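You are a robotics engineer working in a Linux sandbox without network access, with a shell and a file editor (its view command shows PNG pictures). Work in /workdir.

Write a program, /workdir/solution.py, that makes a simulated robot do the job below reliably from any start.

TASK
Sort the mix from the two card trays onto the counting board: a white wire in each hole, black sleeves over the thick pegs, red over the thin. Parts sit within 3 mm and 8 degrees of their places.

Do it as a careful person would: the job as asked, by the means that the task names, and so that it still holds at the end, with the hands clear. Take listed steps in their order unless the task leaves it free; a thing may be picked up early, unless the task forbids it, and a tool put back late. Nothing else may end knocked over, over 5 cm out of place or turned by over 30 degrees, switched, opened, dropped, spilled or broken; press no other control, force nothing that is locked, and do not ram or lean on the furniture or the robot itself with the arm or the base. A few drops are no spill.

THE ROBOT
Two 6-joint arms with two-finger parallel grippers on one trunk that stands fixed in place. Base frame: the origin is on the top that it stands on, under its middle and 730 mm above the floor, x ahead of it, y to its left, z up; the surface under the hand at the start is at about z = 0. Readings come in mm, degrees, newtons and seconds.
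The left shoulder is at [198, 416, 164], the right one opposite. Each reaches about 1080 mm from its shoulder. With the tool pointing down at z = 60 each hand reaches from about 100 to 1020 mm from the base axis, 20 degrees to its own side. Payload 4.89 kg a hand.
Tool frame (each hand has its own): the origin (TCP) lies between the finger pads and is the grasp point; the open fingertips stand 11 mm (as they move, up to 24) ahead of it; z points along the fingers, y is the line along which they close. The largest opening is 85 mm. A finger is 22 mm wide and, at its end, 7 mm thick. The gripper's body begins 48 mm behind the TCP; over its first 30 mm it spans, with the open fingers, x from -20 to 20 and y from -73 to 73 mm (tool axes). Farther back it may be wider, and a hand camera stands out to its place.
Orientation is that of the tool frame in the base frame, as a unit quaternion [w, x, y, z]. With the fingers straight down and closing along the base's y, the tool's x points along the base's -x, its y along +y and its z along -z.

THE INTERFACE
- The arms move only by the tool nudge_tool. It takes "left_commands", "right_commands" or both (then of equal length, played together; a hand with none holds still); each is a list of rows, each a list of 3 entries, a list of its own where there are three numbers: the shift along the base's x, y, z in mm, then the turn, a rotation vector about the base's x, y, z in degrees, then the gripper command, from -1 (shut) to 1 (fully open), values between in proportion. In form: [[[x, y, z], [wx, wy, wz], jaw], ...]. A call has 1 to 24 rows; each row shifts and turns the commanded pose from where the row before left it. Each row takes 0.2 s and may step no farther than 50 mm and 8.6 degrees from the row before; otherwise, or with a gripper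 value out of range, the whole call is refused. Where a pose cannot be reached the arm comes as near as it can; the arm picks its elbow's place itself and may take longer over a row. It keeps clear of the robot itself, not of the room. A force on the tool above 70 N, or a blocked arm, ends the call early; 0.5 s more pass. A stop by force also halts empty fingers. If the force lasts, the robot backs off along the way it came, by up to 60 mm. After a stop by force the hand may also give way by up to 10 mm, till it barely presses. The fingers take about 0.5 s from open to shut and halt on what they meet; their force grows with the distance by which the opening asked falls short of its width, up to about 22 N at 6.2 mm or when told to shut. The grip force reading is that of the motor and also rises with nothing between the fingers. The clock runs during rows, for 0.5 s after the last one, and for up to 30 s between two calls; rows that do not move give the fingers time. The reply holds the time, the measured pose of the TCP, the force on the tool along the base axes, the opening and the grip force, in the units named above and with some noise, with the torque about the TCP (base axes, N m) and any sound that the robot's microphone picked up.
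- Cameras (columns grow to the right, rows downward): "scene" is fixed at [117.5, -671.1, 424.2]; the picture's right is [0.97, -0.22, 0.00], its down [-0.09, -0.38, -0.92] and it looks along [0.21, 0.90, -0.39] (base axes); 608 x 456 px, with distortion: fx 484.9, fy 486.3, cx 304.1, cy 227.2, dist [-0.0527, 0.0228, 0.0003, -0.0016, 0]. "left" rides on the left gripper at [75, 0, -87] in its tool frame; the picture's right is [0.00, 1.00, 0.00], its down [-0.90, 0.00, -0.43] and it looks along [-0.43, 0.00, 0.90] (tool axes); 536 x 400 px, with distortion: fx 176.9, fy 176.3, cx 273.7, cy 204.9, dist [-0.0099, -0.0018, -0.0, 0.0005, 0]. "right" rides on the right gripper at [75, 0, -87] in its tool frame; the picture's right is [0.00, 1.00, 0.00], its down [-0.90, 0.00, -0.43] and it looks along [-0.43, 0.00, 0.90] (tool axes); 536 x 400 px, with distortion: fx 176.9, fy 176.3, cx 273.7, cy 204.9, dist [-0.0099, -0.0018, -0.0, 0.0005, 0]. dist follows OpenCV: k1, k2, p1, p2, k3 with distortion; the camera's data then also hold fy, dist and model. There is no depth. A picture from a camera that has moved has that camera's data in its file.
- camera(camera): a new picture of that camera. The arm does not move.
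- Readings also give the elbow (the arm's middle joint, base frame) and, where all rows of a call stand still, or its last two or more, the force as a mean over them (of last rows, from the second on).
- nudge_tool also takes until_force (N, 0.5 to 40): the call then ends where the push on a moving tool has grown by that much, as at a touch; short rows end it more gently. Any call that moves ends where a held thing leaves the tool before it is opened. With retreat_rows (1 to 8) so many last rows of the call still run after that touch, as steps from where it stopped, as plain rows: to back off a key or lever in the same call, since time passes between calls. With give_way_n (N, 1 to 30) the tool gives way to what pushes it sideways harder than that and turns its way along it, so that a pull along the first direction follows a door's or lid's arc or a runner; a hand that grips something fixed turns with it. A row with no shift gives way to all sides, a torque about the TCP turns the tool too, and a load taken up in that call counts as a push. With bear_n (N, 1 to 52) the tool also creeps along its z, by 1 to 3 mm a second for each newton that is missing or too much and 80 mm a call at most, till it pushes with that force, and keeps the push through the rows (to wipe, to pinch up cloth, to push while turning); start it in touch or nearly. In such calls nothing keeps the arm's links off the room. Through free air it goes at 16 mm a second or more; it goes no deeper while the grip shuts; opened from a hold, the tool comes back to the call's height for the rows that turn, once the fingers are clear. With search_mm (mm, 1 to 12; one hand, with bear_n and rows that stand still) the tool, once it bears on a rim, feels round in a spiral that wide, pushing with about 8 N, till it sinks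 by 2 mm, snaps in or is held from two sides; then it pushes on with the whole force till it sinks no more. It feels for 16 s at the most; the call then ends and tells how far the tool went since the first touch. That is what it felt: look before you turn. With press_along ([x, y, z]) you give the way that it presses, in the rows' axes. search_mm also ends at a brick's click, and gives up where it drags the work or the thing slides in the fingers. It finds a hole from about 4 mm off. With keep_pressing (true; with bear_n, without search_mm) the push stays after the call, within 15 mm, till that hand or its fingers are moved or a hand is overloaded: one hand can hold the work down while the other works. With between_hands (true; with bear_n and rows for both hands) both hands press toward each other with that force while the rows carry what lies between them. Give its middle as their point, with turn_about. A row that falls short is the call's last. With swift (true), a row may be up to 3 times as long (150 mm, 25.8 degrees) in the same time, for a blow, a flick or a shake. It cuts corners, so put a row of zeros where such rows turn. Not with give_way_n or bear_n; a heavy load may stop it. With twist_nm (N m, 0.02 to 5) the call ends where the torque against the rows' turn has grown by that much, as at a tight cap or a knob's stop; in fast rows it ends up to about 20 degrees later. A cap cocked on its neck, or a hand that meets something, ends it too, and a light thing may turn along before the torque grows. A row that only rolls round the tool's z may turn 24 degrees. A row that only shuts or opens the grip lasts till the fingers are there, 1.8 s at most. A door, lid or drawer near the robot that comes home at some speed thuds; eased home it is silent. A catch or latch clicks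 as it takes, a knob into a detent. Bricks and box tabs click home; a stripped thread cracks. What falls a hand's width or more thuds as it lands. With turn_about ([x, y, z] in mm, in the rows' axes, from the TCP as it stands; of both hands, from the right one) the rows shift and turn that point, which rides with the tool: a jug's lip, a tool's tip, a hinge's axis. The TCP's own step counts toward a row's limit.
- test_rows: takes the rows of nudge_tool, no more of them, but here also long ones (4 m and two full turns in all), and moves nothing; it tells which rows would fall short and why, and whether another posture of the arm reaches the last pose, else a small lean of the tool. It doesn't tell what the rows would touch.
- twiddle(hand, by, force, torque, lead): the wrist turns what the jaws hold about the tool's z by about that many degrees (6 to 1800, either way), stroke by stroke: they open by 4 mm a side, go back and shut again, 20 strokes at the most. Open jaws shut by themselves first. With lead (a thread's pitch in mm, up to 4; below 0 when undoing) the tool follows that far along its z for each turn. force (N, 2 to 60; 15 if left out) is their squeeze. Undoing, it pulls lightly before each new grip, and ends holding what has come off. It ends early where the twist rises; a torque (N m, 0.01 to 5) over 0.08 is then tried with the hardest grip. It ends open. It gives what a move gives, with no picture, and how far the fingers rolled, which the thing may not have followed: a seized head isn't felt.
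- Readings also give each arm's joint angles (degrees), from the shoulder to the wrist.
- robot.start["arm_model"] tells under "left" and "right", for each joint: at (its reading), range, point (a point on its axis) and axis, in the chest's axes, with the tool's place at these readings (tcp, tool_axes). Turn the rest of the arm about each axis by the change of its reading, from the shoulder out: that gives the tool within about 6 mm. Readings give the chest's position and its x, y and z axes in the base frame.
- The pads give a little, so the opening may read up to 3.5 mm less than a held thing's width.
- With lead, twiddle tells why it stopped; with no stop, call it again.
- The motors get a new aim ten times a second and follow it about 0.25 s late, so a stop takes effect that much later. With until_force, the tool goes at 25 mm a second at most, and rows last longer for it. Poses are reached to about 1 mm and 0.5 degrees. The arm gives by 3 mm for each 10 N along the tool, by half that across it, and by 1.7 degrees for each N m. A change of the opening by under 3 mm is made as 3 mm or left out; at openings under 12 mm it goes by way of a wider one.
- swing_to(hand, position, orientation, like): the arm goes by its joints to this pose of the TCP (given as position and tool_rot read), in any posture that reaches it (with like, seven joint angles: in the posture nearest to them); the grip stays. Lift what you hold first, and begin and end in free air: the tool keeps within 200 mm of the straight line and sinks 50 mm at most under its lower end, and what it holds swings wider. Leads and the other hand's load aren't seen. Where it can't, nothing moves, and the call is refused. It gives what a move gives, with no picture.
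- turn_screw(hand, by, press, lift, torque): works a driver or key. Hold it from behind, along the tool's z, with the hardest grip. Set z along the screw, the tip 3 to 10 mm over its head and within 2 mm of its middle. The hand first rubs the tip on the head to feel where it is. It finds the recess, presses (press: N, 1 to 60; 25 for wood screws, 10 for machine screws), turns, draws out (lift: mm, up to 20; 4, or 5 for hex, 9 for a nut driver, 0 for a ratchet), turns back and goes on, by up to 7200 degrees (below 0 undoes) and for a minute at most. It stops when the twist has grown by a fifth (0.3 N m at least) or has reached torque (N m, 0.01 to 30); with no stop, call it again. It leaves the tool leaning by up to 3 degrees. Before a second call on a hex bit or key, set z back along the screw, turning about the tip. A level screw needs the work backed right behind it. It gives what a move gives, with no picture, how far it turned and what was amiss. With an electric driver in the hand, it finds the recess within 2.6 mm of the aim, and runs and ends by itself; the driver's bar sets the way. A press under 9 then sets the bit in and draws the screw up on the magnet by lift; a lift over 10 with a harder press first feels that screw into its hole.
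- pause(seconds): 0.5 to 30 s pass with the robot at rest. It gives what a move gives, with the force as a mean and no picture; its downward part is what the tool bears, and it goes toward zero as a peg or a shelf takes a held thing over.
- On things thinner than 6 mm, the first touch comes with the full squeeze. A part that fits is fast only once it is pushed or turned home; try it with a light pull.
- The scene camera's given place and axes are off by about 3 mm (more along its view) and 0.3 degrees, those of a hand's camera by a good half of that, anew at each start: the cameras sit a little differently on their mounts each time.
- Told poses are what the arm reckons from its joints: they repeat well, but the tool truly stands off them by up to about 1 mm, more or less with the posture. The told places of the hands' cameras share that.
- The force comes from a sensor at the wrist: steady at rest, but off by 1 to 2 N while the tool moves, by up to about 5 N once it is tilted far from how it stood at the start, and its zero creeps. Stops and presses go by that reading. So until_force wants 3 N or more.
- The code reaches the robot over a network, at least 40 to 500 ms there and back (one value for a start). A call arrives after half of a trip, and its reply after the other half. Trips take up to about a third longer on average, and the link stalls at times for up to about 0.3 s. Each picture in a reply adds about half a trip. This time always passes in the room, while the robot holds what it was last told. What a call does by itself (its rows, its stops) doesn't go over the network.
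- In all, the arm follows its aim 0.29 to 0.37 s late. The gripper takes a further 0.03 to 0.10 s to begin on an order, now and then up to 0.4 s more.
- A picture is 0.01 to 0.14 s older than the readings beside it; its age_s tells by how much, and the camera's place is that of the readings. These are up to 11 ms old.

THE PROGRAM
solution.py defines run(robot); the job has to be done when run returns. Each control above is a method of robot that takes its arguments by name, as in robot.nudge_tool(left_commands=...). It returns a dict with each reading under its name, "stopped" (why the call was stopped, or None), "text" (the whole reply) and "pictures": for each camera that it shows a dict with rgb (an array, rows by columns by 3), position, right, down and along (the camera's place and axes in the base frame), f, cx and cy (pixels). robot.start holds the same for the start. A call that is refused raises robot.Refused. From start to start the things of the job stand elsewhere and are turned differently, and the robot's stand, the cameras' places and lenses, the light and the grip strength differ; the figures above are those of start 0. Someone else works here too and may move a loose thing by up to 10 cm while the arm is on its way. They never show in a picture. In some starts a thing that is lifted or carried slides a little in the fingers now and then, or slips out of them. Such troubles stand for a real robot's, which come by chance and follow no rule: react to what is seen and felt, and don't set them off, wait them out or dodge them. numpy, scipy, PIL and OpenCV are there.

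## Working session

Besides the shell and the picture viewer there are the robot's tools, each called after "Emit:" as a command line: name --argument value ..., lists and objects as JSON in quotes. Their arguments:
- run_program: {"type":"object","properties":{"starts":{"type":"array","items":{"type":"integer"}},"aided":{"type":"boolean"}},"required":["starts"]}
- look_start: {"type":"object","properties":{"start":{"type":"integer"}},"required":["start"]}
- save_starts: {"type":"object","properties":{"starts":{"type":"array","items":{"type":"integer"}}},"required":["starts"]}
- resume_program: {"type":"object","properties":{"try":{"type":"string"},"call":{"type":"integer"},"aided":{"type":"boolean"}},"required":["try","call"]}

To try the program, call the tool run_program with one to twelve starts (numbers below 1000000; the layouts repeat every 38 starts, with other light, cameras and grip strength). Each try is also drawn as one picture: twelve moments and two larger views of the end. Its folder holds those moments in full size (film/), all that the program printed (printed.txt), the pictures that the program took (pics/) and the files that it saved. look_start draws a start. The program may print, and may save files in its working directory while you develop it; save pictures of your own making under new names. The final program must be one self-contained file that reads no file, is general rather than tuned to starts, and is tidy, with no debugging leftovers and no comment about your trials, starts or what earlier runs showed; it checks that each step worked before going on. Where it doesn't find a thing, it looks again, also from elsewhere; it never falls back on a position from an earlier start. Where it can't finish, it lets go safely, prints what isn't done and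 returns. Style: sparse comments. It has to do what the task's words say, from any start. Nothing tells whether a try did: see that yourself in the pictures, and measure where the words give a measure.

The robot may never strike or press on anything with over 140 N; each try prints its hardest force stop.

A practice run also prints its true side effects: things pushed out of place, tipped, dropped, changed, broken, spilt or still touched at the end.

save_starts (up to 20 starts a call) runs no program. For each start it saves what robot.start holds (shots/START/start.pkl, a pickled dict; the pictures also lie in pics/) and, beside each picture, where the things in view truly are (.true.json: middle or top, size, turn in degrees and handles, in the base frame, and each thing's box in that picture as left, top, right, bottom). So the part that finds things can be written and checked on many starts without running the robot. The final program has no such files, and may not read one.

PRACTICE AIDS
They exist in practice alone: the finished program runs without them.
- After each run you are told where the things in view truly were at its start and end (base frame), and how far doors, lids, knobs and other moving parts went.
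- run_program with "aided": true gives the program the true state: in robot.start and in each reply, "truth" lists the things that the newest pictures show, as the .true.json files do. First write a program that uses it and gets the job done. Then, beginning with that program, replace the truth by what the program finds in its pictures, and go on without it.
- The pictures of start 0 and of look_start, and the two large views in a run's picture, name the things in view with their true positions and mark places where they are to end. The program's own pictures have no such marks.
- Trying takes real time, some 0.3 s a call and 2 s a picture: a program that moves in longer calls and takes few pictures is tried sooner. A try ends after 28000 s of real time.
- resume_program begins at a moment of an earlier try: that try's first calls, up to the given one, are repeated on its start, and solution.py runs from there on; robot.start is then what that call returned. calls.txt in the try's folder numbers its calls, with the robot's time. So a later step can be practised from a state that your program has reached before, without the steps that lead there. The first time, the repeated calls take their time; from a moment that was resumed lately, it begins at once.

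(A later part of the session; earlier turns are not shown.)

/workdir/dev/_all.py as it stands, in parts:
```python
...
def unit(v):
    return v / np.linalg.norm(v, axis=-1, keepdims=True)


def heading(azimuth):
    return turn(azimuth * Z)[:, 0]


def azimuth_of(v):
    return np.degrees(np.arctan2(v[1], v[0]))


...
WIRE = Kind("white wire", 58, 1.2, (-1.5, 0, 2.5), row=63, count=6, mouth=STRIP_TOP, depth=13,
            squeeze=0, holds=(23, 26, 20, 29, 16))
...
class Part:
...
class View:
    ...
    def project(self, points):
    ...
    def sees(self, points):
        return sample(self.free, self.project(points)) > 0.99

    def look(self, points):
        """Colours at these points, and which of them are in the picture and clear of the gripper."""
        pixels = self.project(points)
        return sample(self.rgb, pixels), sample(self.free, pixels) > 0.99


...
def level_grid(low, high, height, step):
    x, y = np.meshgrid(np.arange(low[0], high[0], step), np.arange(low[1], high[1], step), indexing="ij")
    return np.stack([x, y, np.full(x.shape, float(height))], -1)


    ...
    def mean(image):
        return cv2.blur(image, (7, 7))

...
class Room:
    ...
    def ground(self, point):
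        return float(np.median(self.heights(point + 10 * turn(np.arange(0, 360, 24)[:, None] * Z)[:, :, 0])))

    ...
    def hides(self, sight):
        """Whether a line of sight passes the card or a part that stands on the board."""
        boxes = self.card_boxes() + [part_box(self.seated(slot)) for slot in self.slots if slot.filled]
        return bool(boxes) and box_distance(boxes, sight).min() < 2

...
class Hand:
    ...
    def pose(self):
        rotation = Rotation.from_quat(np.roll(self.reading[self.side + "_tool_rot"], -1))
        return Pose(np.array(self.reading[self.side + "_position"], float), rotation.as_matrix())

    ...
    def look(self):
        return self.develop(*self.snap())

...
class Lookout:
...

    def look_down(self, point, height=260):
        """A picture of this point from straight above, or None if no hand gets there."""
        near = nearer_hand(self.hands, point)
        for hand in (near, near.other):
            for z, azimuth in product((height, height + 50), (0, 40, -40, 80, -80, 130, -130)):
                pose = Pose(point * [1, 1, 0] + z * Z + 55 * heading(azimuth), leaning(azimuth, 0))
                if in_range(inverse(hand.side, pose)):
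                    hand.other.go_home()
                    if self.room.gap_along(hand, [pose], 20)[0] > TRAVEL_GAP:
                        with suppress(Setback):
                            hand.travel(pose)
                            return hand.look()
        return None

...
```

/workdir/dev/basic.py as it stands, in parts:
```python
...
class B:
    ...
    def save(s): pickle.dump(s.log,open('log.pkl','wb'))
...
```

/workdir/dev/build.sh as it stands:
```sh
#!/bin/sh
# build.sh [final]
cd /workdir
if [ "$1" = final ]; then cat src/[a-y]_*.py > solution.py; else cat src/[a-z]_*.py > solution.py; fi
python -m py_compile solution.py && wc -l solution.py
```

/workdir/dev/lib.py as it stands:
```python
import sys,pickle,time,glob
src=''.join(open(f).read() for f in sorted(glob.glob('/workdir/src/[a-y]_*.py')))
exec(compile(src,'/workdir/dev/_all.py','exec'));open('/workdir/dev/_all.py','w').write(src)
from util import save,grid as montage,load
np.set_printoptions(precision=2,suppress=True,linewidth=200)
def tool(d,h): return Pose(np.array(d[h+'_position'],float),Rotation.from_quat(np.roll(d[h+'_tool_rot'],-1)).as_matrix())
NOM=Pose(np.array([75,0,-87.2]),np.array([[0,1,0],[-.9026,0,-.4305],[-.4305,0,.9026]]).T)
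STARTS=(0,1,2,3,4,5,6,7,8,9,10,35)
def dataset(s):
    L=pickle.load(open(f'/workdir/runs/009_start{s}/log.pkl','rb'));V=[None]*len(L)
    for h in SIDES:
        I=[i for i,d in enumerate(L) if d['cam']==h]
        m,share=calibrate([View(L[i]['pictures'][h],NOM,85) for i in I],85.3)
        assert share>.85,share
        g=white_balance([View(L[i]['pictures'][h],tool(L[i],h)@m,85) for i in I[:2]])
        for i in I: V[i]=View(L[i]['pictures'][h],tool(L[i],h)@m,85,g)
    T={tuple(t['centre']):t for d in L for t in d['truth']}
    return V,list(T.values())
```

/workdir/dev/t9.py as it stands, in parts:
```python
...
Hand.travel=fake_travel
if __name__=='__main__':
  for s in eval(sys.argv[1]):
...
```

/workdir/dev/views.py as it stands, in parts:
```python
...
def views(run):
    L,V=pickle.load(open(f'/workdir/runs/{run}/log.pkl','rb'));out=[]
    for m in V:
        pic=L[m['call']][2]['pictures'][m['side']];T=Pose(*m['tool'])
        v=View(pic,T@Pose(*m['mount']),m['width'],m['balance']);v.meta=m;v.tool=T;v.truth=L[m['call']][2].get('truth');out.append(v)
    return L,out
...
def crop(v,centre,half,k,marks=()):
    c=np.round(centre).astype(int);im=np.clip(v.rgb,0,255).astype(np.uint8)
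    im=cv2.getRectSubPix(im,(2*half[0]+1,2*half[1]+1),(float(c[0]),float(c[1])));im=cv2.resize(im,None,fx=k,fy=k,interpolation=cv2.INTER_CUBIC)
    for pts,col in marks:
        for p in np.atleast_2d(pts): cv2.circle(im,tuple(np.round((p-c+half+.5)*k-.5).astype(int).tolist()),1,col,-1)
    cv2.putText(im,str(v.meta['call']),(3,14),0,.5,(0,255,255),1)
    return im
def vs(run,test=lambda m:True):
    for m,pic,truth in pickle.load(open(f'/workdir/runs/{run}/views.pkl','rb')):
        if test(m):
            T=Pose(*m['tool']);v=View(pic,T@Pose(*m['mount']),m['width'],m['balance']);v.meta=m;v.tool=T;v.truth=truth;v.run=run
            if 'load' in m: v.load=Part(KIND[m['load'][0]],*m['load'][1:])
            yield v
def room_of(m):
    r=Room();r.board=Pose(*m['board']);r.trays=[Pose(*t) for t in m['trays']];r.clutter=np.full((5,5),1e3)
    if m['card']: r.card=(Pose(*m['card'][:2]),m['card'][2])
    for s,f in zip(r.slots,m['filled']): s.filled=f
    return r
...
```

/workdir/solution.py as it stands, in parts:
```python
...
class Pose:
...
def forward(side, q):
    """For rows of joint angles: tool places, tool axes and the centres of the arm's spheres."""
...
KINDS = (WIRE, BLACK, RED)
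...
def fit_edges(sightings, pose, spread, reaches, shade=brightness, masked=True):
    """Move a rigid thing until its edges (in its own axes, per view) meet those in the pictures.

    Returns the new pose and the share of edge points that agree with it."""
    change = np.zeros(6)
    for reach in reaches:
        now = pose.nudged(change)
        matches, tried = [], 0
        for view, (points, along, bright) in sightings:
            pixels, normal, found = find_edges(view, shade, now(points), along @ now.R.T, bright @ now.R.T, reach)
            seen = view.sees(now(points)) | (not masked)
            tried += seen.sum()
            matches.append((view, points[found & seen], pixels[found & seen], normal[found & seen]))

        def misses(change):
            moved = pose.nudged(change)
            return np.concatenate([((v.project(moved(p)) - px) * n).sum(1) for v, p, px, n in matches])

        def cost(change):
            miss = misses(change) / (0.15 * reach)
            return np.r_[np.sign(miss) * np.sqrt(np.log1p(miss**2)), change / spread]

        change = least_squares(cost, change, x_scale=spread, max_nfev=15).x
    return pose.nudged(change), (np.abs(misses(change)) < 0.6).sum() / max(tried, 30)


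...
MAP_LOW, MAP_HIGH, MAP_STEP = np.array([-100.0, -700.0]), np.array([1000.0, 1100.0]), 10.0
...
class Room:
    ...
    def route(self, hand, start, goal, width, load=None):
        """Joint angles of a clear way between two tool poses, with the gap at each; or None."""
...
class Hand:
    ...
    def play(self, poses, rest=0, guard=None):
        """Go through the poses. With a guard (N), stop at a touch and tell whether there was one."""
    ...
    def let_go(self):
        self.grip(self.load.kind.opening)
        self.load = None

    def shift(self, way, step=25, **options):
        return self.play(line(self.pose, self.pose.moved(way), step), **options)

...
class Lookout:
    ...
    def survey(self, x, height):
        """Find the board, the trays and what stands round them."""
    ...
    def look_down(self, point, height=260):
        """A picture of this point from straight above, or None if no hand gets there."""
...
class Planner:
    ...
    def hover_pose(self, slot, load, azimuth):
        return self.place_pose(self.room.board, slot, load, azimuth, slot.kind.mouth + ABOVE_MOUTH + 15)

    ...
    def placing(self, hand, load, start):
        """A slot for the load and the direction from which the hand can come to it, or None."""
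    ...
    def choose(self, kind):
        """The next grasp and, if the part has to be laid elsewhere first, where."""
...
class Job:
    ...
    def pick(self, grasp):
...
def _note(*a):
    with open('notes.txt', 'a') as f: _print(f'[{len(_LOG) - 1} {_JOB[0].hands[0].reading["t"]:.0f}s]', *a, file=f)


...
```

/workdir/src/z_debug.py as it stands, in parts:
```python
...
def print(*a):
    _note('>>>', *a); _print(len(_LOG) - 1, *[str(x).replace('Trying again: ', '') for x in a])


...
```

View /workdir/v/a.png

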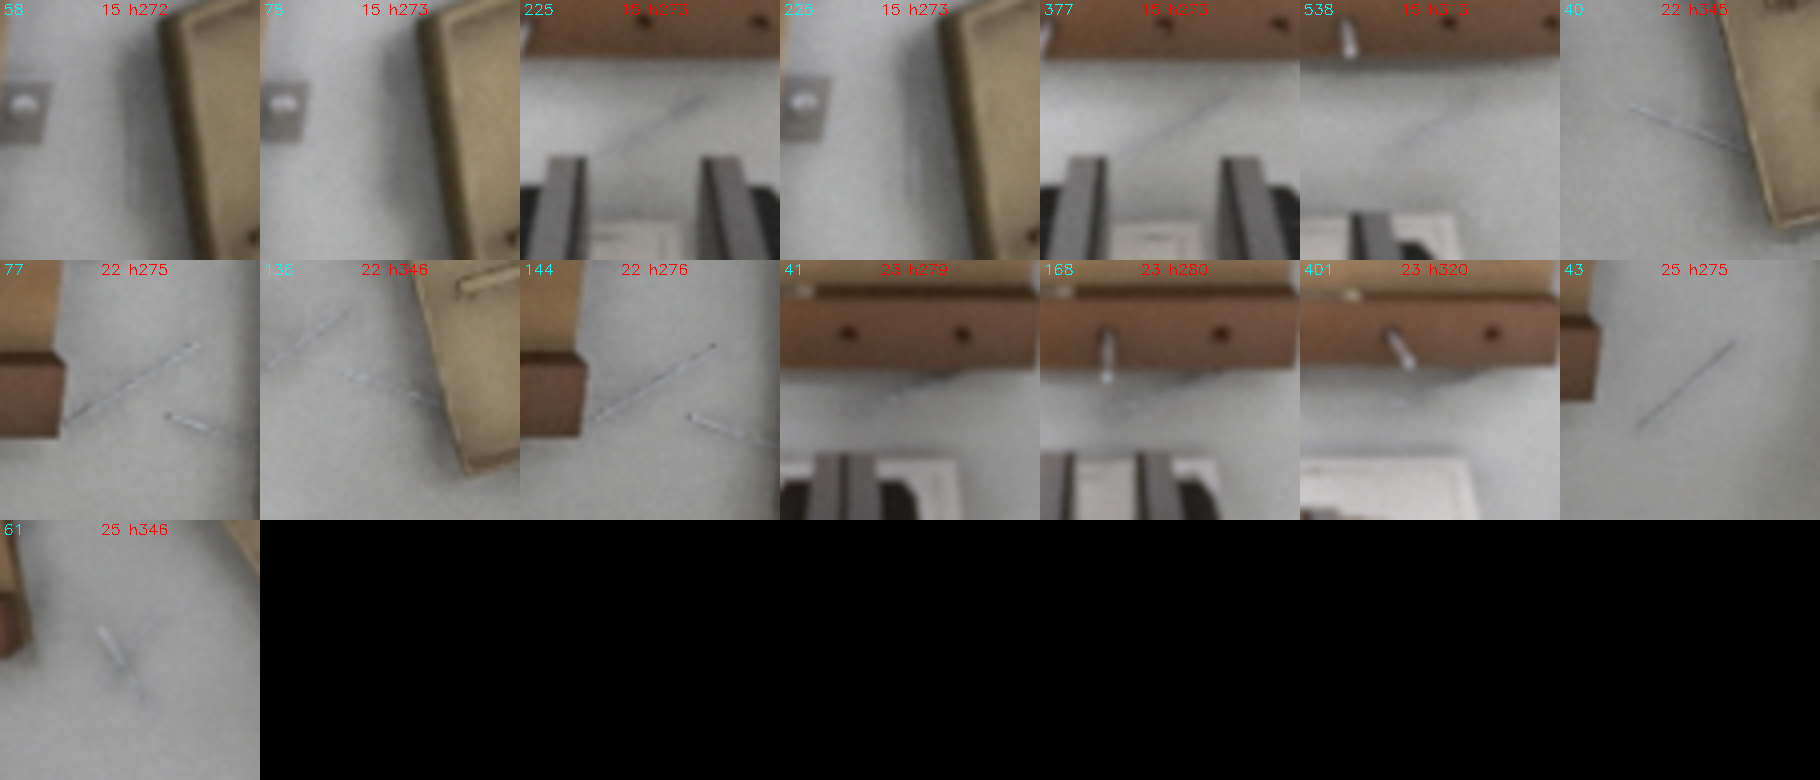

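```bash
cd /workdir/dev; cat > t26.py <<'E'
from views import *
import os
def faint_wire(view, low, high):
    pad = 55
    grid = level_grid(np.subtract(low, pad), np.add(high, pad), WIRE.radius, 1.0)
    rgb, seen = view.look(grid)
    light = np.log(rgb.mean(2) + 10)
    bare = np.float32(seen & (np.ptp(rgb, axis=2) < 0.2 * rgb.mean(2)) & (light > np.percentile(light, 90) - 0.9))
    bare = cv2.erode(bare, np.ones((5, 5)))
    def smooth(sigma):
        return cv2.GaussianBlur(light * bare, (0, 0), sigma) / (cv2.GaussianBlur(bare, (0, 0), sigma) + 1e-3)
    fine = ((smooth(S1) - smooth(S2)) * cv2.erode(bare, np.ones((3, 3)))).clip(-CL,CL)
    best = (0, None)
    for azimuth in range(0, 180, 3):
        way = heading(azimuth)[:2]
        stroke = np.zeros((21, 21), np.float32)
        np.add.at(stroke, tuple((10 + np.outer(np.linspace(-7, 7, 57), way)).round().astype(int).T), 1 / 57)
        lines = cv2.filter2D(fine, -1, stroke)
        def at(along):
            i, j = (along * way).round().astype(int) + pad
            return lines[i:i + len(lines) - 2 * pad, j:j + lines.shape[1] - 2 * pad]
        inside, beyond = np.array([at(s) for s in (-21, -7, 7, 21)]), np.array([at(-40), at(40)])
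        for sign in (1, -1):
            score = np.sort(sign * inside, axis=0)[:3].mean(0) * .5 + .5 * (sign*inside).min(0) - (sign * beyond).max(0).clip(0)
            i, j = np.unravel_index(score.argmax(), score.shape)
            if score[i, j] > best[0]:
                best = score[i, j], Part(WIRE, grid[i + pad, j + pad], heading(azimuth))
    return best
if __name__=='__main__':
  D=[]
  for run in sorted(os.listdir('/workdir/runs')):
    if run[:3]!='025': continue
    seen={}
    for v in vs(run,lambda m:m['fn']=='look_down'):
        for t in v.truth or []:
            c=np.array(t['centre'],float)
            if t['name'].startswith('white') and c[2]<2.5 and v.sees(c[None])[0] and np.linalg.norm((c-v.pose.p)[:2])<150:
                k=tuple(c);seen[k]=seen.get(k,0)+1
                if seen[k]<=4: D.append((v,t))
  for S1,S2,CL in ((0.8,2.5,.05),(1.2,4,.05)):
    print(S1,S2)
    for v,t in D:
        c=np.array(t['centre'],float);t0=time.time()
        s,p=faint_wire(v,c[:2]-65,c[:2]+65);s2,p2=faint_wire(v,c[:2]-6,c[:2]+6)
        d=p.centre-c;a=heading(t['yaw'])
        print(v.run[-2:],v.meta['call'],c[:2],f'{v.pose.p[2]:.0f} best {1000*s:.1f} at {d@a:.0f} {d@np.cross(Z,a):.0f} yaw {(azimuth_of(p.axis)-t["yaw"]+90)%180-90:.0f} | true {1000*s2:.1f}')
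E
python3 t26.py
```

```text
0.8 2.5
15 58 [383. 390.] 272 best 18.7 at 21 -65 yaw -83 | true 14.0
15 62 [383. 390.] 343 best 20.1 at 3 5 yaw -86 | true 20.1
15 78 [383. 390.] 273 best 18.9 at 21 -66 yaw -83 | true 9.8
15 141 [383. 390.] 273 best 16.1 at 22 -67 yaw -83 | true 6.4
15 604 [500. 268.] 314 best 21.3 at 47 34 yaw -10 | true 7.1
15 631 [500. 268.] 312 best 19.2 at 77 24 yaw -10 | true 9.2
15 673 [500. 268.] 263 best 27.5 at -46 -21 yaw -13 | true 4.1
15 715 [500. 268.] 263 best 24.4 at -14 -31 yaw -19 | true 21.9
22 40 [465. 417.] 345 best 23.6 at 75 -19 yaw 38 | true 17.5
22 42 [465. 417.] 346 best 11.2 at 2 22 yaw -58 | true 6.3
22 77 [442. 372.] 275 best 37.6 at 61 33 yaw -29 | true 15.8
22 136 [442. 372.] 346 best 13.3 at -16 -67 yaw 64 | true 5.8
22 136 [465. 417.] 346 best 10.4 at 22 2 yaw -55 | true 5.8
22 144 [442. 372.] 276 best 21.1 at 57 34 yaw -29 | true 16.4
22 148 [442. 372.] 345 best 11.9 at 55 40 yaw -20 | true 8.4
23 41 [475. 291.] 279 best 23.4 at -46 46 yaw -39 | true 15.0
23 65 [475. 291.] 279 best 21.1 at -36 39 yaw -42 | true 10.7
23 168 [475. 291.] 280 best 15.2 at -46 46 yaw -39 | true 13.8
23 238 [475. 291.] 279 best 26.5 at -41 42 yaw -39 | true 11.0
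25 59 [459. 383.] 345 best 20.8 at 4 -12 yaw -25 | true 12.6
25 104 [459. 383.] 344 best 12.2 at -58 -2 yaw -49 | true 8.8
1.2 4
15 58 [383. 390.] 272 best 37.3 at 20 -60 yaw -83 | true 20.0
15 62 [383. 390.] 343 best 39.7 at 4 3 yaw -86 | true 39.7
15 78 [383. 390.] 273 best 37.6 at 20 -64 yaw -83 | true 27.6
15 141 [383. 390.] 273 best 36.4 at 20 -63 yaw -83 | true 14.0
15 604 [500. 268.] 314 best 32.8 at 30 38 yaw -10 | true 12.3
15 631 [500. 268.] 312 best 44.3 at 51 -50 yaw -22 | true 13.2
15 673 [500. 268.] 263 best 41.3 at -53 -19 yaw -10 | true 5.6
15 715 [500. 268.] 263 best 46.7 at 51 -52 yaw -22 | true 29.2
22 40 [465. 417.] 345 best 26.5 at 24 -1 yaw -55 | true 17.1
22 42 [465. 417.] 346 best 26.9 at -0 23 yaw -58 | true 9.5
22 77 [442. 372.] 275 best 49.2 at 61 33 yaw -29 | true 17.4
22 136 [442. 372.] 346 best 29.4 at -16 -66 yaw 64 | true 6.9
22 136 [465. 417.] 346 best 23.4 at 27 -7 yaw -58 | true 8.3
22 144 [442. 372.] 276 best 39.0 at 24 49 yaw -23 | true 19.1
22 148 [442. 372.] 345 best 27.5 at 55 40 yaw -20 | true 8.5
23 41 [475. 291.] 279 best 33.1 at -31 33 yaw -39 | true 24.8
23 65 [475. 291.] 279 best 32.7 at -43 44 yaw -39 | true 24.6
23 168 [475. 291.] 280 best 36.2 at -42 43 yaw -39 | true 29.9
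23 238 [475. 291.] 279 best 38.5 at -43 44 yaw -45 | true 23.3
25 59 [459. 383.] 345 best 30.0 at 4 -12 yaw -25 | true 11.7
25 104 [459. 383.] 344 best 27.3 at -59 -1 yaw -49 | true 14.4
```

```bash
cd /workdir; dev/build.sh final; cp solution.py dev/good_final_a.py; dev/build.sh; cat >> solution.py <<'E'


def _work(self):
    self.lookout.survey(345, 400)
    rng = np.random.default_rng(int(self.hands[0].robot.start['pictures']['scene']['rgb'].sum()))
    for kind in KINDS:
        for _ in range(6 if kind is WIRE else 3):
            plan = self.planner.choose(kind)
            if not plan: break
            g = plan[0]; hand = g.hand
            try:
                self.pick(g)
                slot, az = self.planner.placing(hand, hand.load, hand.pose)
                path, _ = self.room.route(hand, hand.pose, self.planner.hover_pose(slot, hand.load, az), kind.opening, hand.load)
                P, A, _ = forward(hand.side, path)
                ok = [i for i in range(len(P)) if all(np.linalg.norm((P[i] - t.p)[:2]) > 110 for t in self.room.trays)]
                k = rng.choice(ok)
                hand.play([Pose(P[i], A[i]) for i in list(range(0, k, 2)) + [k]], rest=1)
                hand.let_go()
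                _note('DROP', kind.name, hand.pose.p)
                hand.shift(30 * Z)
            except Exception as e:
                print(repr(e)); hand.load = None; self.room.missed += [g.part] * 6
    room = self.room
    known = [room.board.p]
    for height, step, far in ((100, 110, 290), (200, 170, 260)):
        grid = level_grid(MAP_LOW, MAP_HIGH, 0, step).reshape(-1, 3)
        for point in grid[np.linalg.norm(grid - room.board.p, axis=1) < far]:
            with suppress(Setback): self.lookout.look_down(point, height)
Job.work = _work
E
python3 -m py_compile solution.py
```

```text
1586 solution.py
1747 solution.py
```

Emit:
run_program --starts '[9000,9001,9002,9004,9005,9006]' --aided true

```text
start 9000: the program ran to its end; ended at 524 s after 248 calls; force stops 0; side effects: none; picture: runs/028_start9000/film.png
truly, at the start (base frame, mm): white wire offcut middle [391.0, 604.0, 13.0], turned 162.0 degrees; black rubber sleeve middle [452.0, 584.0, 10.0], turned -179.0 degrees; red plastic sleeve middle [433.0, 523.0, 8.0], turned -179.0 degrees; white wire offcut middle [366.0, 545.0, 13.0], turned -21.0 degrees; black rubber sleeve middle [408.0, 460.0, 10.0], turned -179.0 degrees; black rubber sleeve middle [317.0, 599.0, 10.0], turned -179.0 degrees; white wire offcut middle [348.0, 482.0, 13.0], turned 161.0 degrees; red plastic sleeve middle [290.0, 525.0, 8.0], turned -179.0 degrees; red plastic sleeve middle [211.0, -13.0, 8.0], turned 7.0 degrees; white wire offcut middle [275.0, -31.0, 13.0], turned 7.0 degrees; black rubber sleeve middle [335.0, -66.0, 10.0], turned 7.0 degrees; black rubber sleeve middle [196.0, -79.0, 10.0], turned 7.0 degrees; white wire offcut middle [263.0, -96.0, 13.0], turned 167.0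 degrees; red plastic sleeve middle [319.0, -142.0, 8.0], turned 7.0 degrees; white wire offcut middle [247.0, -156.0, 13.0], turned -11.0 degrees; black rubber sleeve middle [183.0, -146.0, 10.0], turned 7.0 degrees
truly, at the end (base frame, mm): white wire offcut middle [487.0, 338.0, 1.0], turned -99.0 degrees; black rubber sleeve middle [452.0, 584.0, 10.0], turned -179.0 degrees; red plastic sleeve middle [433.0, 523.0, 8.0], turned -179.0 degrees; white wire offcut middle [466.0, 410.0, 1.0], turned 99.0 degrees; black rubber sleeve middle [408.0, 460.0, 10.0], turned -179.0 degrees; black rubber sleeve middle [317.0, 599.0, 10.0], turned -179.0 degrees; white wire offcut middle [353.0, 389.0, 1.0], turned 75.0 degrees; red plastic sleeve middle [299.0, 364.0, 4.0], turned 110.0 degrees; red plastic sleeve middle [198.0, 153.0, 4.0], turned -119.0 degrees; white wire offcut middle [350.0, 39.0, 1.0], turned 31.0 degrees; black rubber sleeve middle [357.0, -18.0, 10.0], turned 34.0 degrees; black rubber sleeve middle [267.0, 51.0, 6.0], turned 161.0 degrees; white wire offcut middle [489.0, 168.0, 1.0], turned -62.0 degrees; red plastic sleeve middle [409.0, 2.0, 4.0], turned 117.0 degrees; white wire offcut middle [529.0, 93.0, 1.0], turned -52.0 degrees; black rubber sleeve middle [343.0, 27.0, 14.0], turned -96.0 degrees
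248 Not done: 6 x white wire, 6 x black sleeve, 4 x red sleeve not in place.
248 real 238 cpu 44

start 9001: the program ran to its end; ended at 560 s after 252 calls; force stops 0; side effects: none; picture: runs/028_start9001/film.png
truly, at the start (base frame, mm): white wire offcut middle [389.0, 597.0, 13.0], turned -170.0 degrees; black rubber sleeve middle [453.0, 608.0, 10.0], turned -151.0 degrees; red plastic sleeve middle [464.0, 544.0, 8.0], turned -151.0 degrees; white wire offcut middle [395.0, 533.0, 13.0], turned 7.0 degrees; black rubber sleeve middle [471.0, 477.0, 10.0], turned -151.0 degrees; black rubber sleeve middle [326.0, 557.0, 10.0], turned -151.0 degrees; white wire offcut middle [408.0, 468.0, 13.0], turned -171.0 degrees; red plastic sleeve middle [336.0, 480.0, 8.0], turned -151.0 degrees; red plastic sleeve middle [289.0, -34.0, 8.0], turned -1.0 degrees; white wire offcut middle [350.0, -60.0, 13.0], turned 0.0 degrees; black rubber sleeve middle [405.0, -103.0, 10.0], turned -1.0 degrees; black rubber sleeve middle [265.0, -98.0, 10.0], turned -1.0 degrees; white wire offcut middle [330.0, -123.0, 13.0], turned 159.0 degrees; red plastic sleeve middle [380.0, -177.0, 8.0], turned -1.0 degrees; white wire offcut middle [306.0, -180.0, 13.0], turned -18.0 degrees; black rubber sleeve middle [243.0, -162.0, 10.0], turned -1.0 degrees
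truly, at the end (base frame, mm): white wire offcut middle [386.0, 210.0, 15.0], turned 91.0 degrees; black rubber sleeve middle [453.0, 608.0, 10.0], turned -165.0 degrees; red plastic sleeve middle [464.0, 544.0, 8.0], turned -166.0 degrees; white wire offcut middle [477.0, 322.0, 1.0], turned 43.0 degrees; black rubber sleeve middle [471.0, 477.0, 10.0], turned -165.0 degrees; black rubber sleeve middle [326.0, 557.0, 10.0], turned -165.0 degrees; white wire offcut middle [414.0, 363.0, 1.0], turned -135.0 degrees; red plastic sleeve middle [307.0, 409.0, 24.0], turned -26.0 degrees; red plastic sleeve middle [352.0, 143.0, 18.0], turned 53.0 degrees; white wire offcut middle [392.0, 106.0, 15.0], turned -120.0 degrees; black rubber sleeve middle [391.0, 86.0, 20.0], turned -80.0 degrees; black rubber sleeve middle [388.0, 129.0, 20.0], turned 100.0 degrees; white wire offcut middle [438.0, 180.0, 43.0], turned 67.0 degrees; red plastic sleeve middle [390.0, 27.0, 4.0], turned -100.0 degrees; white wire offcut middle [395.0, 169.0, 15.0], turned 21.0 degrees; black rubber sleeve middle [409.0, 26.0, 6.0], turned -18.0 degrees
252 Not done: 6 x white wire, 6 x black sleeve, 4 x red sleeve not in place.
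252 real 262 cpu 45

start 9002: the program ran to its end; ended at 528 s after 246 calls; force stops 0; side effects: none; picture: runs/028_start9002/film.png
truly, at the start (base frame, mm): white wire offcut middle [316.0, 629.0, 13.0], turned 179.0 degrees; black rubber sleeve middle [381.0, 628.0, 10.0], turned -162.0 degrees; red plastic sleeve middle [380.0, 564.0, 8.0], turned -162.0 degrees; white wire offcut middle [310.0, 565.0, 13.0], turned -3.0 degrees; black rubber sleeve middle [375.0, 496.0, 10.0], turned -162.0 degrees; black rubber sleeve middle [248.0, 601.0, 10.0], turned -162.0 degrees; white wire offcut middle [311.0, 499.0, 13.0], turned 179.0 degrees; red plastic sleeve middle [243.0, 523.0, 8.0], turned -162.0 degrees; red plastic sleeve middle [348.0, -75.0, 8.0], turned 27.0 degrees; white wire offcut middle [414.0, -70.0, 13.0], turned 27.0 degrees; black rubber sleeve middle [482.0, -83.0, 10.0], turned 27.0 degrees; black rubber sleeve middle [356.0, -142.0, 10.0], turned 27.0 degrees; white wire offcut middle [425.0, -135.0, 13.0], turned -173.0 degrees; red plastic sleeve middle [494.0, -160.0, 8.0], turned 27.0 degrees; white wire offcut middle [430.0, -197.0, 13.0], turned 9.0 degrees; black rubber sleeve middle [366.0, -210.0, 10.0], turned 27.0 degrees
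truly, at the end (base frame, mm): white wire offcut middle [393.0, 296.0, 35.0], turned -105.0 degrees; black rubber sleeve middle [381.0, 628.0, 10.0], turned -164.0 degrees; red plastic sleeve middle [380.0, 564.0, 8.0], turned -164.0 degrees; white wire offcut middle [348.0, 359.0, 9.0], turned 22.0 degrees; black rubber sleeve middle [375.0, 496.0, 10.0], turned -164.0 degrees; black rubber sleeve middle [248.0, 601.0, 10.0], turned -164.0 degrees; white wire offcut middle [350.0, 274.0, 15.0], turned -141.0 degrees; red plastic sleeve middle [304.0, 382.0, 4.0], turned -147.0 degrees; red plastic sleeve middle [341.0, 139.0, 26.0], turned 98.0 degrees; white wire offcut middle [446.0, 31.0, 1.0], turned 121.0 degrees; black rubber sleeve middle [413.0, -6.0, 6.0], turned 98.0 degrees; black rubber sleeve middle [355.0, 52.0, 6.0], turned 84.0 degrees; white wire offcut middle [428.0, 165.0, 1.0], turned -167.0 degrees; red plastic sleeve middle [493.0, 395.0, 12.0], turned -69.0 degrees; white wire offcut middle [445.0, 177.0, 1.0], turned -133.0 degrees; black rubber sleeve middle [346.0, 88.0, 29.0], turned 152.0 degrees
246 Not done: 6 x white wire, 6 x black sleeve, 4 x red sleeve not in place.
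246 real 242 cpu 45

start 9004: the program ran to its end; ended at 486 s after 244 calls; force stops 0; side effects: none; picture: runs/028_start9004/film.png
truly, at the start (base frame, mm): white wire offcut middle [472.0, 564.0, 13.0], turned 163.0 degrees; black rubber sleeve middle [534.0, 545.0, 10.0], turned -178.0 degrees; red plastic sleeve middle [515.0, 484.0, 8.0], turned -178.0 degrees; white wire offcut middle [448.0, 505.0, 13.0], turned -20.0 degrees; black rubber sleeve middle [491.0, 420.0, 10.0], turned -178.0 degrees; black rubber sleeve middle [398.0, 558.0, 10.0], turned -178.0 degrees; white wire offcut middle [430.0, 441.0, 13.0], turned 162.0 degrees; red plastic sleeve middle [372.0, 484.0, 8.0], turned -178.0 degrees; red plastic sleeve middle [339.0, -80.0, 8.0], turned 18.0 degrees; white wire offcut middle [405.0, -85.0, 13.0], turned 19.0 degrees; black rubber sleeve middle [471.0, -107.0, 10.0], turned 18.0 degrees; black rubber sleeve middle [337.0, -148.0, 10.0], turned 18.0 degrees; white wire offcut middle [406.0, -151.0, 13.0], turned 178.0 degrees; red plastic sleeve middle [471.0, -185.0, 8.0], turned 18.0 degrees; white wire offcut middle [403.0, -213.0, 13.0], turned 1.0 degrees; black rubber sleeve middle [338.0, -216.0, 10.0], turned 18.0 degrees
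truly, at the end (base frame, mm): white wire offcut middle [470.0, 335.0, 1.0], turned -115.0 degrees; black rubber sleeve middle [534.0, 545.0, 10.0], turned 159.0 degrees; red plastic sleeve middle [515.0, 484.0, 8.0], turned 159.0 degrees; white wire offcut middle [497.0, 410.0, 5.0], turned -46.0 degrees; black rubber sleeve middle [491.0, 420.0, 10.0], turned 159.0 degrees; black rubber sleeve middle [399.0, 558.0, 10.0], turned 159.0 degrees; white wire offcut middle [377.0, 351.0, 10.0], turned -9.0 degrees; red plastic sleeve middle [315.0, 243.0, 26.0], turned -129.0 degrees; red plastic sleeve middle [349.0, 186.0, 18.0], turned -15.0 degrees; white wire offcut middle [464.0, 26.0, 1.0], turned 119.0 degrees; black rubber sleeve middle [427.0, 29.0, 6.0], turned -154.0 degrees; black rubber sleeve middle [383.0, 137.0, 29.0], turned 54.0 degrees; white wire offcut middle [436.0, 8.0, 1.0], turned 57.0 degrees; red plastic sleeve middle [457.0, 35.0, 4.0], turned 165.0 degrees; white wire offcut middle [427.0, 147.0, 35.0], turned -106.0 degrees; black rubber sleeve middle [404.0, 17.0, 6.0], turned 168.0 degrees
244 Not done: 6 x white wire, 6 x black sleeve, 4 x red sleeve not in place.
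244 real 226 cpu 42

start 9005: the program ran to its end; ended at 505 s after 249 calls; force stops 0; side effects: none; picture: runs/028_start9005/film.png
truly, at the start (base frame, mm): white wire offcut middle [357.0, 585.0, 13.0], turned 169.0 degrees; black rubber sleeve middle [421.0, 573.0, 10.0], turned -172.0 degrees; red plastic sleeve middle [409.0, 510.0, 8.0], turned -172.0 degrees; white wire offcut middle [340.0, 523.0, 13.0], turned -14.0 degrees; black rubber sleeve middle [392.0, 444.0, 10.0], turned -172.0 degrees; black rubber sleeve middle [285.0, 571.0, 10.0], turned -172.0 degrees; white wire offcut middle [329.0, 458.0, 13.0], turned 168.0 degrees; red plastic sleeve middle [267.0, 495.0, 8.0], turned -172.0 degrees; red plastic sleeve middle [282.0, -94.0, 8.0], turned 23.0 degrees; white wire offcut middle [348.0, -93.0, 13.0], turned 23.0 degrees; black rubber sleeve middle [416.0, -111.0, 10.0], turned 23.0 degrees; black rubber sleeve middle [286.0, -161.0, 10.0], turned 23.0 degrees; white wire offcut middle [355.0, -159.0, 13.0], turned -177.0 degrees; red plastic sleeve middle [422.0, -189.0, 8.0], turned 23.0 degrees; white wire offcut middle [356.0, -221.0, 13.0], turned 5.0 degrees; black rubber sleeve middle [291.0, -229.0, 10.0], turned 23.0 degrees
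truly, at the end (base frame, mm): white wire offcut middle [477.0, 363.0, 1.0], turned -176.0 degrees; black rubber sleeve middle [421.0, 573.0, 10.0], turned -171.0 degrees; red plastic sleeve middle [409.0, 510.0, 8.0], turned -171.0 degrees; white wire offcut middle [391.0, 324.0, 15.0], turned -135.0 degrees; black rubber sleeve middle [392.0, 444.0, 10.0], turned -171.0 degrees; black rubber sleeve middle [285.0, 571.0, 10.0], turned -171.0 degrees; white wire offcut middle [484.0, 324.0, 1.0], turned 73.0 degrees; red plastic sleeve middle [355.0, 387.0, 4.0], turned -27.0 degrees; red plastic sleeve middle [294.0, -54.0, 8.0], turned -55.0 degrees; black rubber sleeve middle [544.0, 182.0, 6.0], turned 21.0 degrees; black rubber sleeve middle [332.0, 31.0, 6.0], turned -124.0 degrees; red plastic sleeve middle [370.0, 285.0, 18.0], turned -111.0 degrees; black rubber sleeve middle [397.0, 32.0, 6.0], turned -25.0 degrees; card tray middle [341.0, 521.0, 10.0], turned -103.0 degrees; card tray middle [353.0, -155.0, 10.0], turned -86.0 degrees
249 Not done: 6 x white wire, 6 x black sleeve, 4 x red sleeve not in place.
249 real 243 cpu 47

start 9006: the program ran to its end; ended at 559 s after 254 calls; force stops 0; side effects: none; picture: runs/028_start9006/film.png
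truly, at the start (base frame, mm): white wire offcut middle [288.0, 544.0, 13.0], turned -169.0 degrees; black rubber sleeve middle [352.0, 556.0, 10.0], turned -150.0 degrees; red plastic sleeve middle [364.0, 494.0, 8.0], turned -150.0 degrees; white wire offcut middle [296.0, 480.0, 13.0], turned 8.0 degrees; black rubber sleeve middle [374.0, 426.0, 10.0], turned -150.0 degrees; black rubber sleeve middle [227.0, 503.0, 10.0], turned -150.0 degrees; white wire offcut middle [311.0, 416.0, 13.0], turned -170.0 degrees; red plastic sleeve middle [239.0, 426.0, 8.0], turned -150.0 degrees; red plastic sleeve middle [248.0, -78.0, 8.0], turned 7.0 degrees; white wire offcut middle [312.0, -95.0, 13.0], turned 7.0 degrees; black rubber sleeve middle [372.0, -130.0, 10.0], turned 7.0 degrees; black rubber sleeve middle [233.0, -144.0, 10.0], turned 7.0 degrees; white wire offcut middle [300.0, -160.0, 13.0], turned 167.0 degrees; red plastic sleeve middle [357.0, -207.0, 8.0], turned 7.0 degrees; white wire offcut middle [284.0, -220.0, 13.0], turned -10.0 degrees; black rubber sleeve middle [220.0, -211.0, 10.0], turned 7.0 degrees
truly, at the end (base frame, mm): white wire offcut middle [387.0, 399.0, 5.0], turned -93.0 degrees; black rubber sleeve middle [321.0, 356.0, 6.0], turned 99.0 degrees; red plastic sleeve middle [363.0, 327.0, 18.0], turned -41.0 degrees; white wire offcut middle [438.0, 304.0, 43.0], turned -64.0 degrees; black rubber sleeve middle [356.0, 361.0, 6.0], turned 100.0 degrees; black rubber sleeve middle [347.0, 342.0, 18.0], turned -17.0 degrees; white wire offcut middle [441.0, 312.0, 35.0], turned 15.0 degrees; red plastic sleeve middle [322.0, 225.0, 26.0], turned -94.0 degrees; red plastic sleeve middle [248.0, -78.0, 8.0], turned -18.0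 degrees; white wire offcut middle [378.0, -30.0, 13.0], turned 13.0 degrees; black rubber sleeve middle [372.0, -131.0, 10.0], turned -18.0 degrees; black rubber sleeve middle [233.0, -144.0, 10.0], turned -18.0 degrees; white wire offcut middle [520.0, 120.0, 1.0], turned 24.0 degrees; red plastic sleeve middle [374.0, 92.0, 26.0], turned 89.0 degrees; white wire offcut middle [442.0, 2.0, 1.0], turned 97.0 degrees; black rubber sleeve middle [220.0, -211.0, 10.0], turned 156.0 degrees
254 Not done: 6 x white wire, 6 x black sleeve, 4 x red sleeve not in place.
254 real 250 cpu 44
```

```bash
cd /workdir/dev; cat > t25.py <<'E'
from views import *
import os
def final(run):
    V=list(vs(run,lambda m:m['fn']=='look_down' and not m['held']))
    last=int([l for l in open(f'/workdir/runs/{run}/notes.txt') if 'DROP' in l][-1][1:].split()[0])
    V=[v for v in V if v.meta['call']>last];T=[]
    for v in V[::-1]:
        for t in v.truth or []:
            if t['name'][:3] in('whi','bla','red') and not any(u['name']==t['name'] and np.linalg.norm(np.subtract(u['centre'],t['centre']))<2.5 for u in T): T.append(t)
    return V,T
RUNS=[r for r in sorted(os.listdir('/workdir/runs')) if r[:3]=='028']
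if __name__=='__main__':
    ims=[]
    for run in RUNS:
        V,T=final(run)
        for t in T:
            c=np.array(t['centre'],float)
            if t['name'][0]=='w' and c[2]<2.5:
                v=min((v for v in V if v.sees(c[None])[0]),key=lambda v:np.linalg.norm(v.pose.p-c))
                im=crop(v,v.project(c),(44,44),3);cv2.putText(im,f"{run[-2:]} h{v.pose.p[2]:.0f} {c[:2]}",(50,14),0,.5,(255,0,0),1);ims.append(im)
    print(len(ims));save('a',montage(ims[:21],7))
E
python3 t25.py
```

```text
19
```

View /workdir/v/a.png

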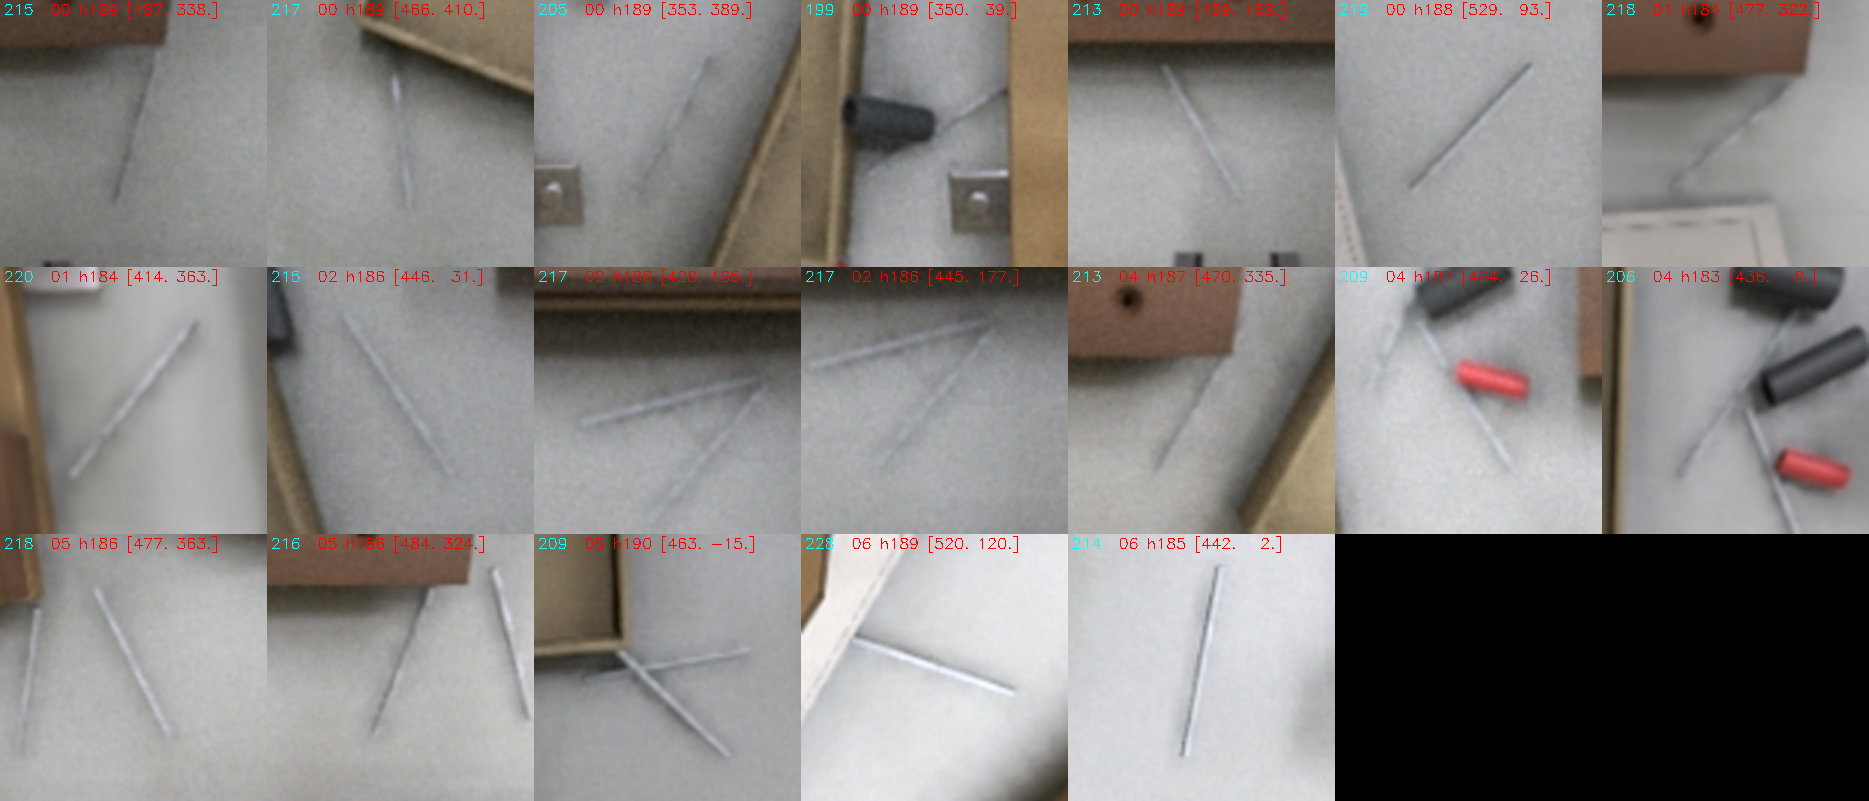

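```bash
cd /workdir/dev; cat > t26.py <<'E'
from t25 import *
def faint_wires(view, low, high, S1=.7,S2=2.5,WB=2,MODE=0):
    pad = 55
    grid = level_grid(np.subtract(low, pad), np.add(high, pad), WIRE.radius, 1.0)
    rgb, seen = view.look(grid)
    light = np.log(rgb + 10)
    grey = seen & (np.ptp(light, axis=2) < 0.16) & (light[..., 1] > np.percentile(light[..., 1], 90) - 0.9)
    bare = cv2.erode(np.float32(grey), np.ones((7, 7)))
    shades = np.dstack([light[..., 1], WB * (light[..., 2] - light[..., 0])])
    def smooth(sigma):
        return cv2.GaussianBlur(shades * bare[..., None], (0, 0), sigma) / (cv2.GaussianBlur(bare, (0, 0), sigma) + 1e-3)[..., None]
    fine = (smooth(S1) - smooth(S2)) * cv2.erode(bare, np.ones((3, 3)))[..., None]
    best = np.zeros(np.subtract(bare.shape, 2 * pad)); azimuths = np.zeros_like(best)
    for azimuth in range(0, 180, 3):
        way = heading(azimuth)[:2]
        def stroke(way, half):
            k = np.zeros((21, 21), np.float32)
            np.add.at(k, tuple((10 + np.outer(np.linspace(-half, half, 50), way)).round().astype(int).T), 1 / 50)
            return k
        def energy(a,b):
            lines = cv2.filter2D(fine, -1, stroke(a, 7))
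            return np.sqrt(cv2.filter2D((lines**2).sum(2), -1, stroke(b, 2.5)).clip(0))
        cross=way[::-1]*[1,-1]
        lines = energy(way,cross)
        if MODE&1: lines=lines-energy(cross,way)
        def at(along,across=0):
            i, j = (along * way+across*cross).round().astype(int) + pad
            return lines[i:i + best.shape[0], j:j + best.shape[1]]
        inside = np.sort([at(s) for s in (-21, -7, 7, 21)],axis=0)
        score = inside[:2].mean(0) - np.maximum(at(-39), at(39)).clip(0)
        if MODE&2: score=inside[:3].mean(0)*.5+.5*inside[0] - np.maximum(at(-39), at(39)).clip(0)
        azimuths[score > best] = azimuth; best = np.maximum(best, score)
    found = []
    while best.max() > 0.002 and len(found) < 4:
        i, j = np.unravel_index(best.argmax(), best.shape)
        found.append((best.max(),Part(WIRE,grid[i + pad, j + pad], heading(azimuths[i, j]))))
        cv2.circle(best, (int(j), int(i)), 14, 0, -1)
    return found
if __name__=='__main__':
  DD=[final(r) for r in RUNS]
  for kw in eval(sys.argv[1]):
    P={};F=[];t0=time.time();n=0
    for V,T in DD:
        W=[(np.array(t['centre'],float),heading(t['yaw'])) for t in T if t['name'][0]=='w']
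        for c,a in W:
            if c[2]<2.5: P[tuple(c[:2])]=(0,0,0,0)
        for v in V:
            if v.pose.p[2]>200: continue
            room=room_of(v.meta);pt=v.tool.p-55*unit(-v.tool.R[:,0]*[1,1,0]);n+=1
            for s,p in faint_wires(v,pt[:2]-70,pt[:2]+70,**kw):
                if room.hides(np.linspace(p.centre,v.pose.p,60)) or room.ground(p.centre)>0: continue
                m=[(c,a) for c,a in W if abs((p.centre-c)@a)<30 and abs((p.centre-c)@np.cross(Z,a))<8 and abs(a@p.axis)>.9]
                if m:
                    c,a=m[0];d=p.centre-c
                    if tuple(c[:2]) in P: P[tuple(c[:2])]=max(P[tuple(c[:2])],(1000*s,d@a,d@np.cross(Z,a),np.degrees(np.arccos(min(1,abs(a@p.axis))))))
                else: F.append((round(1000*s,1),v.run[-2:],v.meta['call'],*p.centre[:2].tolist()))
    r=np.array(sorted(P.values()));print(kw,n,round((time.time()-t0)/n,2));print(r.T.round(0));print('false',[float(f[0]) for f in sorted(F)[::-1][:16]]);print([f[1:3] for f in sorted(F)[::-1][:6]])
E
python3 t26.py "[dict(),dict(MODE=1),dict(MODE=3),dict(MODE=3,WB=0),dict(MODE=3,WB=4,S1=1,S2=3.5)]"
```

```text
Still running in the background as job /tmp/bash_jobs.1000/865bbf6700a0 (pid 7054).
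```

```bash
cat /tmp/bash_jobs.1000/865bbf6700a0/stdout | cut -c1-220; tail -3 /tmp/bash_jobs.1000/865bbf6700a0/stderr
```

```text
{} 118 0.92
[[ 0.  0.  0.  0.  0.  0.  0.  0.  0.  0.  0.  0.  0.  0.  0.  0.  0. 46. 83.]
 [ 0.  0.  0.  0.  0.  0.  0.  0.  0.  0.  0.  0.  0.  0.  0.  0.  0.  2.  1.]
 [ 0.  0.  0.  0.  0.  0.  0.  0.  0.  0.  0.  0.  0.  0.  0.  0.  0.  3. -1.]
 [ 0.  0.  0.  0.  0.  0.  0.  0.  0.  0.  0.  0.  0.  0.  0.  0.  0. 17.  0.]]
false [77.5, 56.1, 54.6, 51.5, 48.8, 46.4, 46.2, 42.5, 42.3, 41.7, 39.5, 39.2, 37.5, 36.5, 36.0, 33.5]
[('02', 212), ('05', 212), ('06', 214), ('02', 209), ('04', 215), ('05', 209)]
{'MODE': 1} 118 1.73
[[ 0.  0.  0.  0.  0.  0.  0.  0.  0.  0.  0.  0.  0.  0.  0.  0.  0. 45. 78.]
 [ 0.  0.  0.  0.  0.  0.  0.  0.  0.  0.  0.  0.  0.  0.  0.  0.  0.  2.  1.]
 [ 0.  0.  0.  0.  0.  0.  0.  0.  0.  0.  0.  0.  0.  0.  0.  0.  0.  3. -1.]
 [ 0.  0.  0.  0.  0.  0.  0.  0.  0.  0.  0.  0.  0.  0.  0.  0.  0. 17.  0.]]
false [78.0, 52.0, 46.8, 46.7, 43.8, 43.6, 41.2, 41.2, 40.8, 40.2, 39.9, 38.9, 37.6, 33.8, 33.3, 32.7]
[('02', 212), ('06', 214), ('05', 221), ('02', 209), ('00', 219), ('05', 221)]
{'MODE': 3} 118 1.69
[[ 0.  0.  0.  0.  0.  0.  0.  0.  0.  0.  0.  0.  0.  0.  0.  0.  0. 45. 78.]
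 [ 0.  0.  0.  0.  0.  0.  0.  0.  0.  0.  0.  0.  0.  0.  0.  0.  0.  3.  1.]
 [ 0.  0.  0.  0.  0.  0.  0.  0.  0.  0.  0.  0.  0.  0.  0.  0.  0.  3. -1.]
 [ 0.  0.  0.  0.  0.  0.  0.  0.  0.  0.  0.  0.  0.  0.  0.  0.  0. 17.  0.]]
false [78.7, 51.7, 45.5, 44.8, 44.3, 43.0, 42.5, 42.3, 41.6, 38.0, 37.7, 36.6, 36.6, 36.4, 33.2, 32.5]
[('02', 212), ('06', 214), ('02', 209), ('05', 221), ('00', 219), ('04', 215)]
{'MODE': 3, 'WB': 0} 118 1.6
[[ 0.  0.  0.  0.  0.  0.  0.  0.  0.  0.  0.  0.  0.  0.  0.  0.  0. 45. 78.]
 [ 0.  0.  0.  0.  0.  0.  0.  0.  0.  0.  0.  0.  0.  0.  0.  0.  0.  3.  1.]
 [ 0.  0.  0.  0.  0.  0.  0.  0.  0.  0.  0.  0.  0.  0.  0.  0.  0.  3. -1.]
 [ 0.  0.  0.  0.  0.  0.  0.  0.  0.  0.  0.  0.  0.  0.  0.  0.  0. 17.  0.]]
false [76.2, 51.2, 45.7, 43.9, 43.0, 42.7, 42.2, 41.1, 41.1, 37.9, 37.2, 36.4, 35.7, 32.6, 32.5, 31.4]
[('02', 212), ('06', 214), ('05', 221), ('00', 219), ('02', 209), ('05', 221)]
{'MODE': 3, 'WB': 4, 'S1': 1, 'S2': 3.5} 118 1.57
[[ 0.  0.  0.  0.  0.  0.  0.  0.  0.  0.  0.  0.  0.  0.  0.  0.  0. 49. 78.]
 [ 0.  0.  0.  0.  0.  0.  0.  0.  0.  0.  0.  0.  0.  0.  0.  0.  0.  2.  1.]
 [ 0.  0.  0.  0.  0.  0.  0.  0.  0.  0.  0.  0.  0.  0.  0.  0.  0.  3. -1.]
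 [ 0.  0.  0.  0.  0.  0.  0.  0.  0.  0.  0.  0.  0.  0.  0.  0.  0. 17.  0.]]
false [84.8, 54.4, 53.4, 52.9, 51.0, 50.1, 49.2, 48.0, 45.3, 43.8, 42.8, 41.6, 41.6, 41.6, 40.8, 39.0]
[('02', 212), ('06', 214), ('00', 222), ('04', 215), ('05', 221), ('02', 209)]
```

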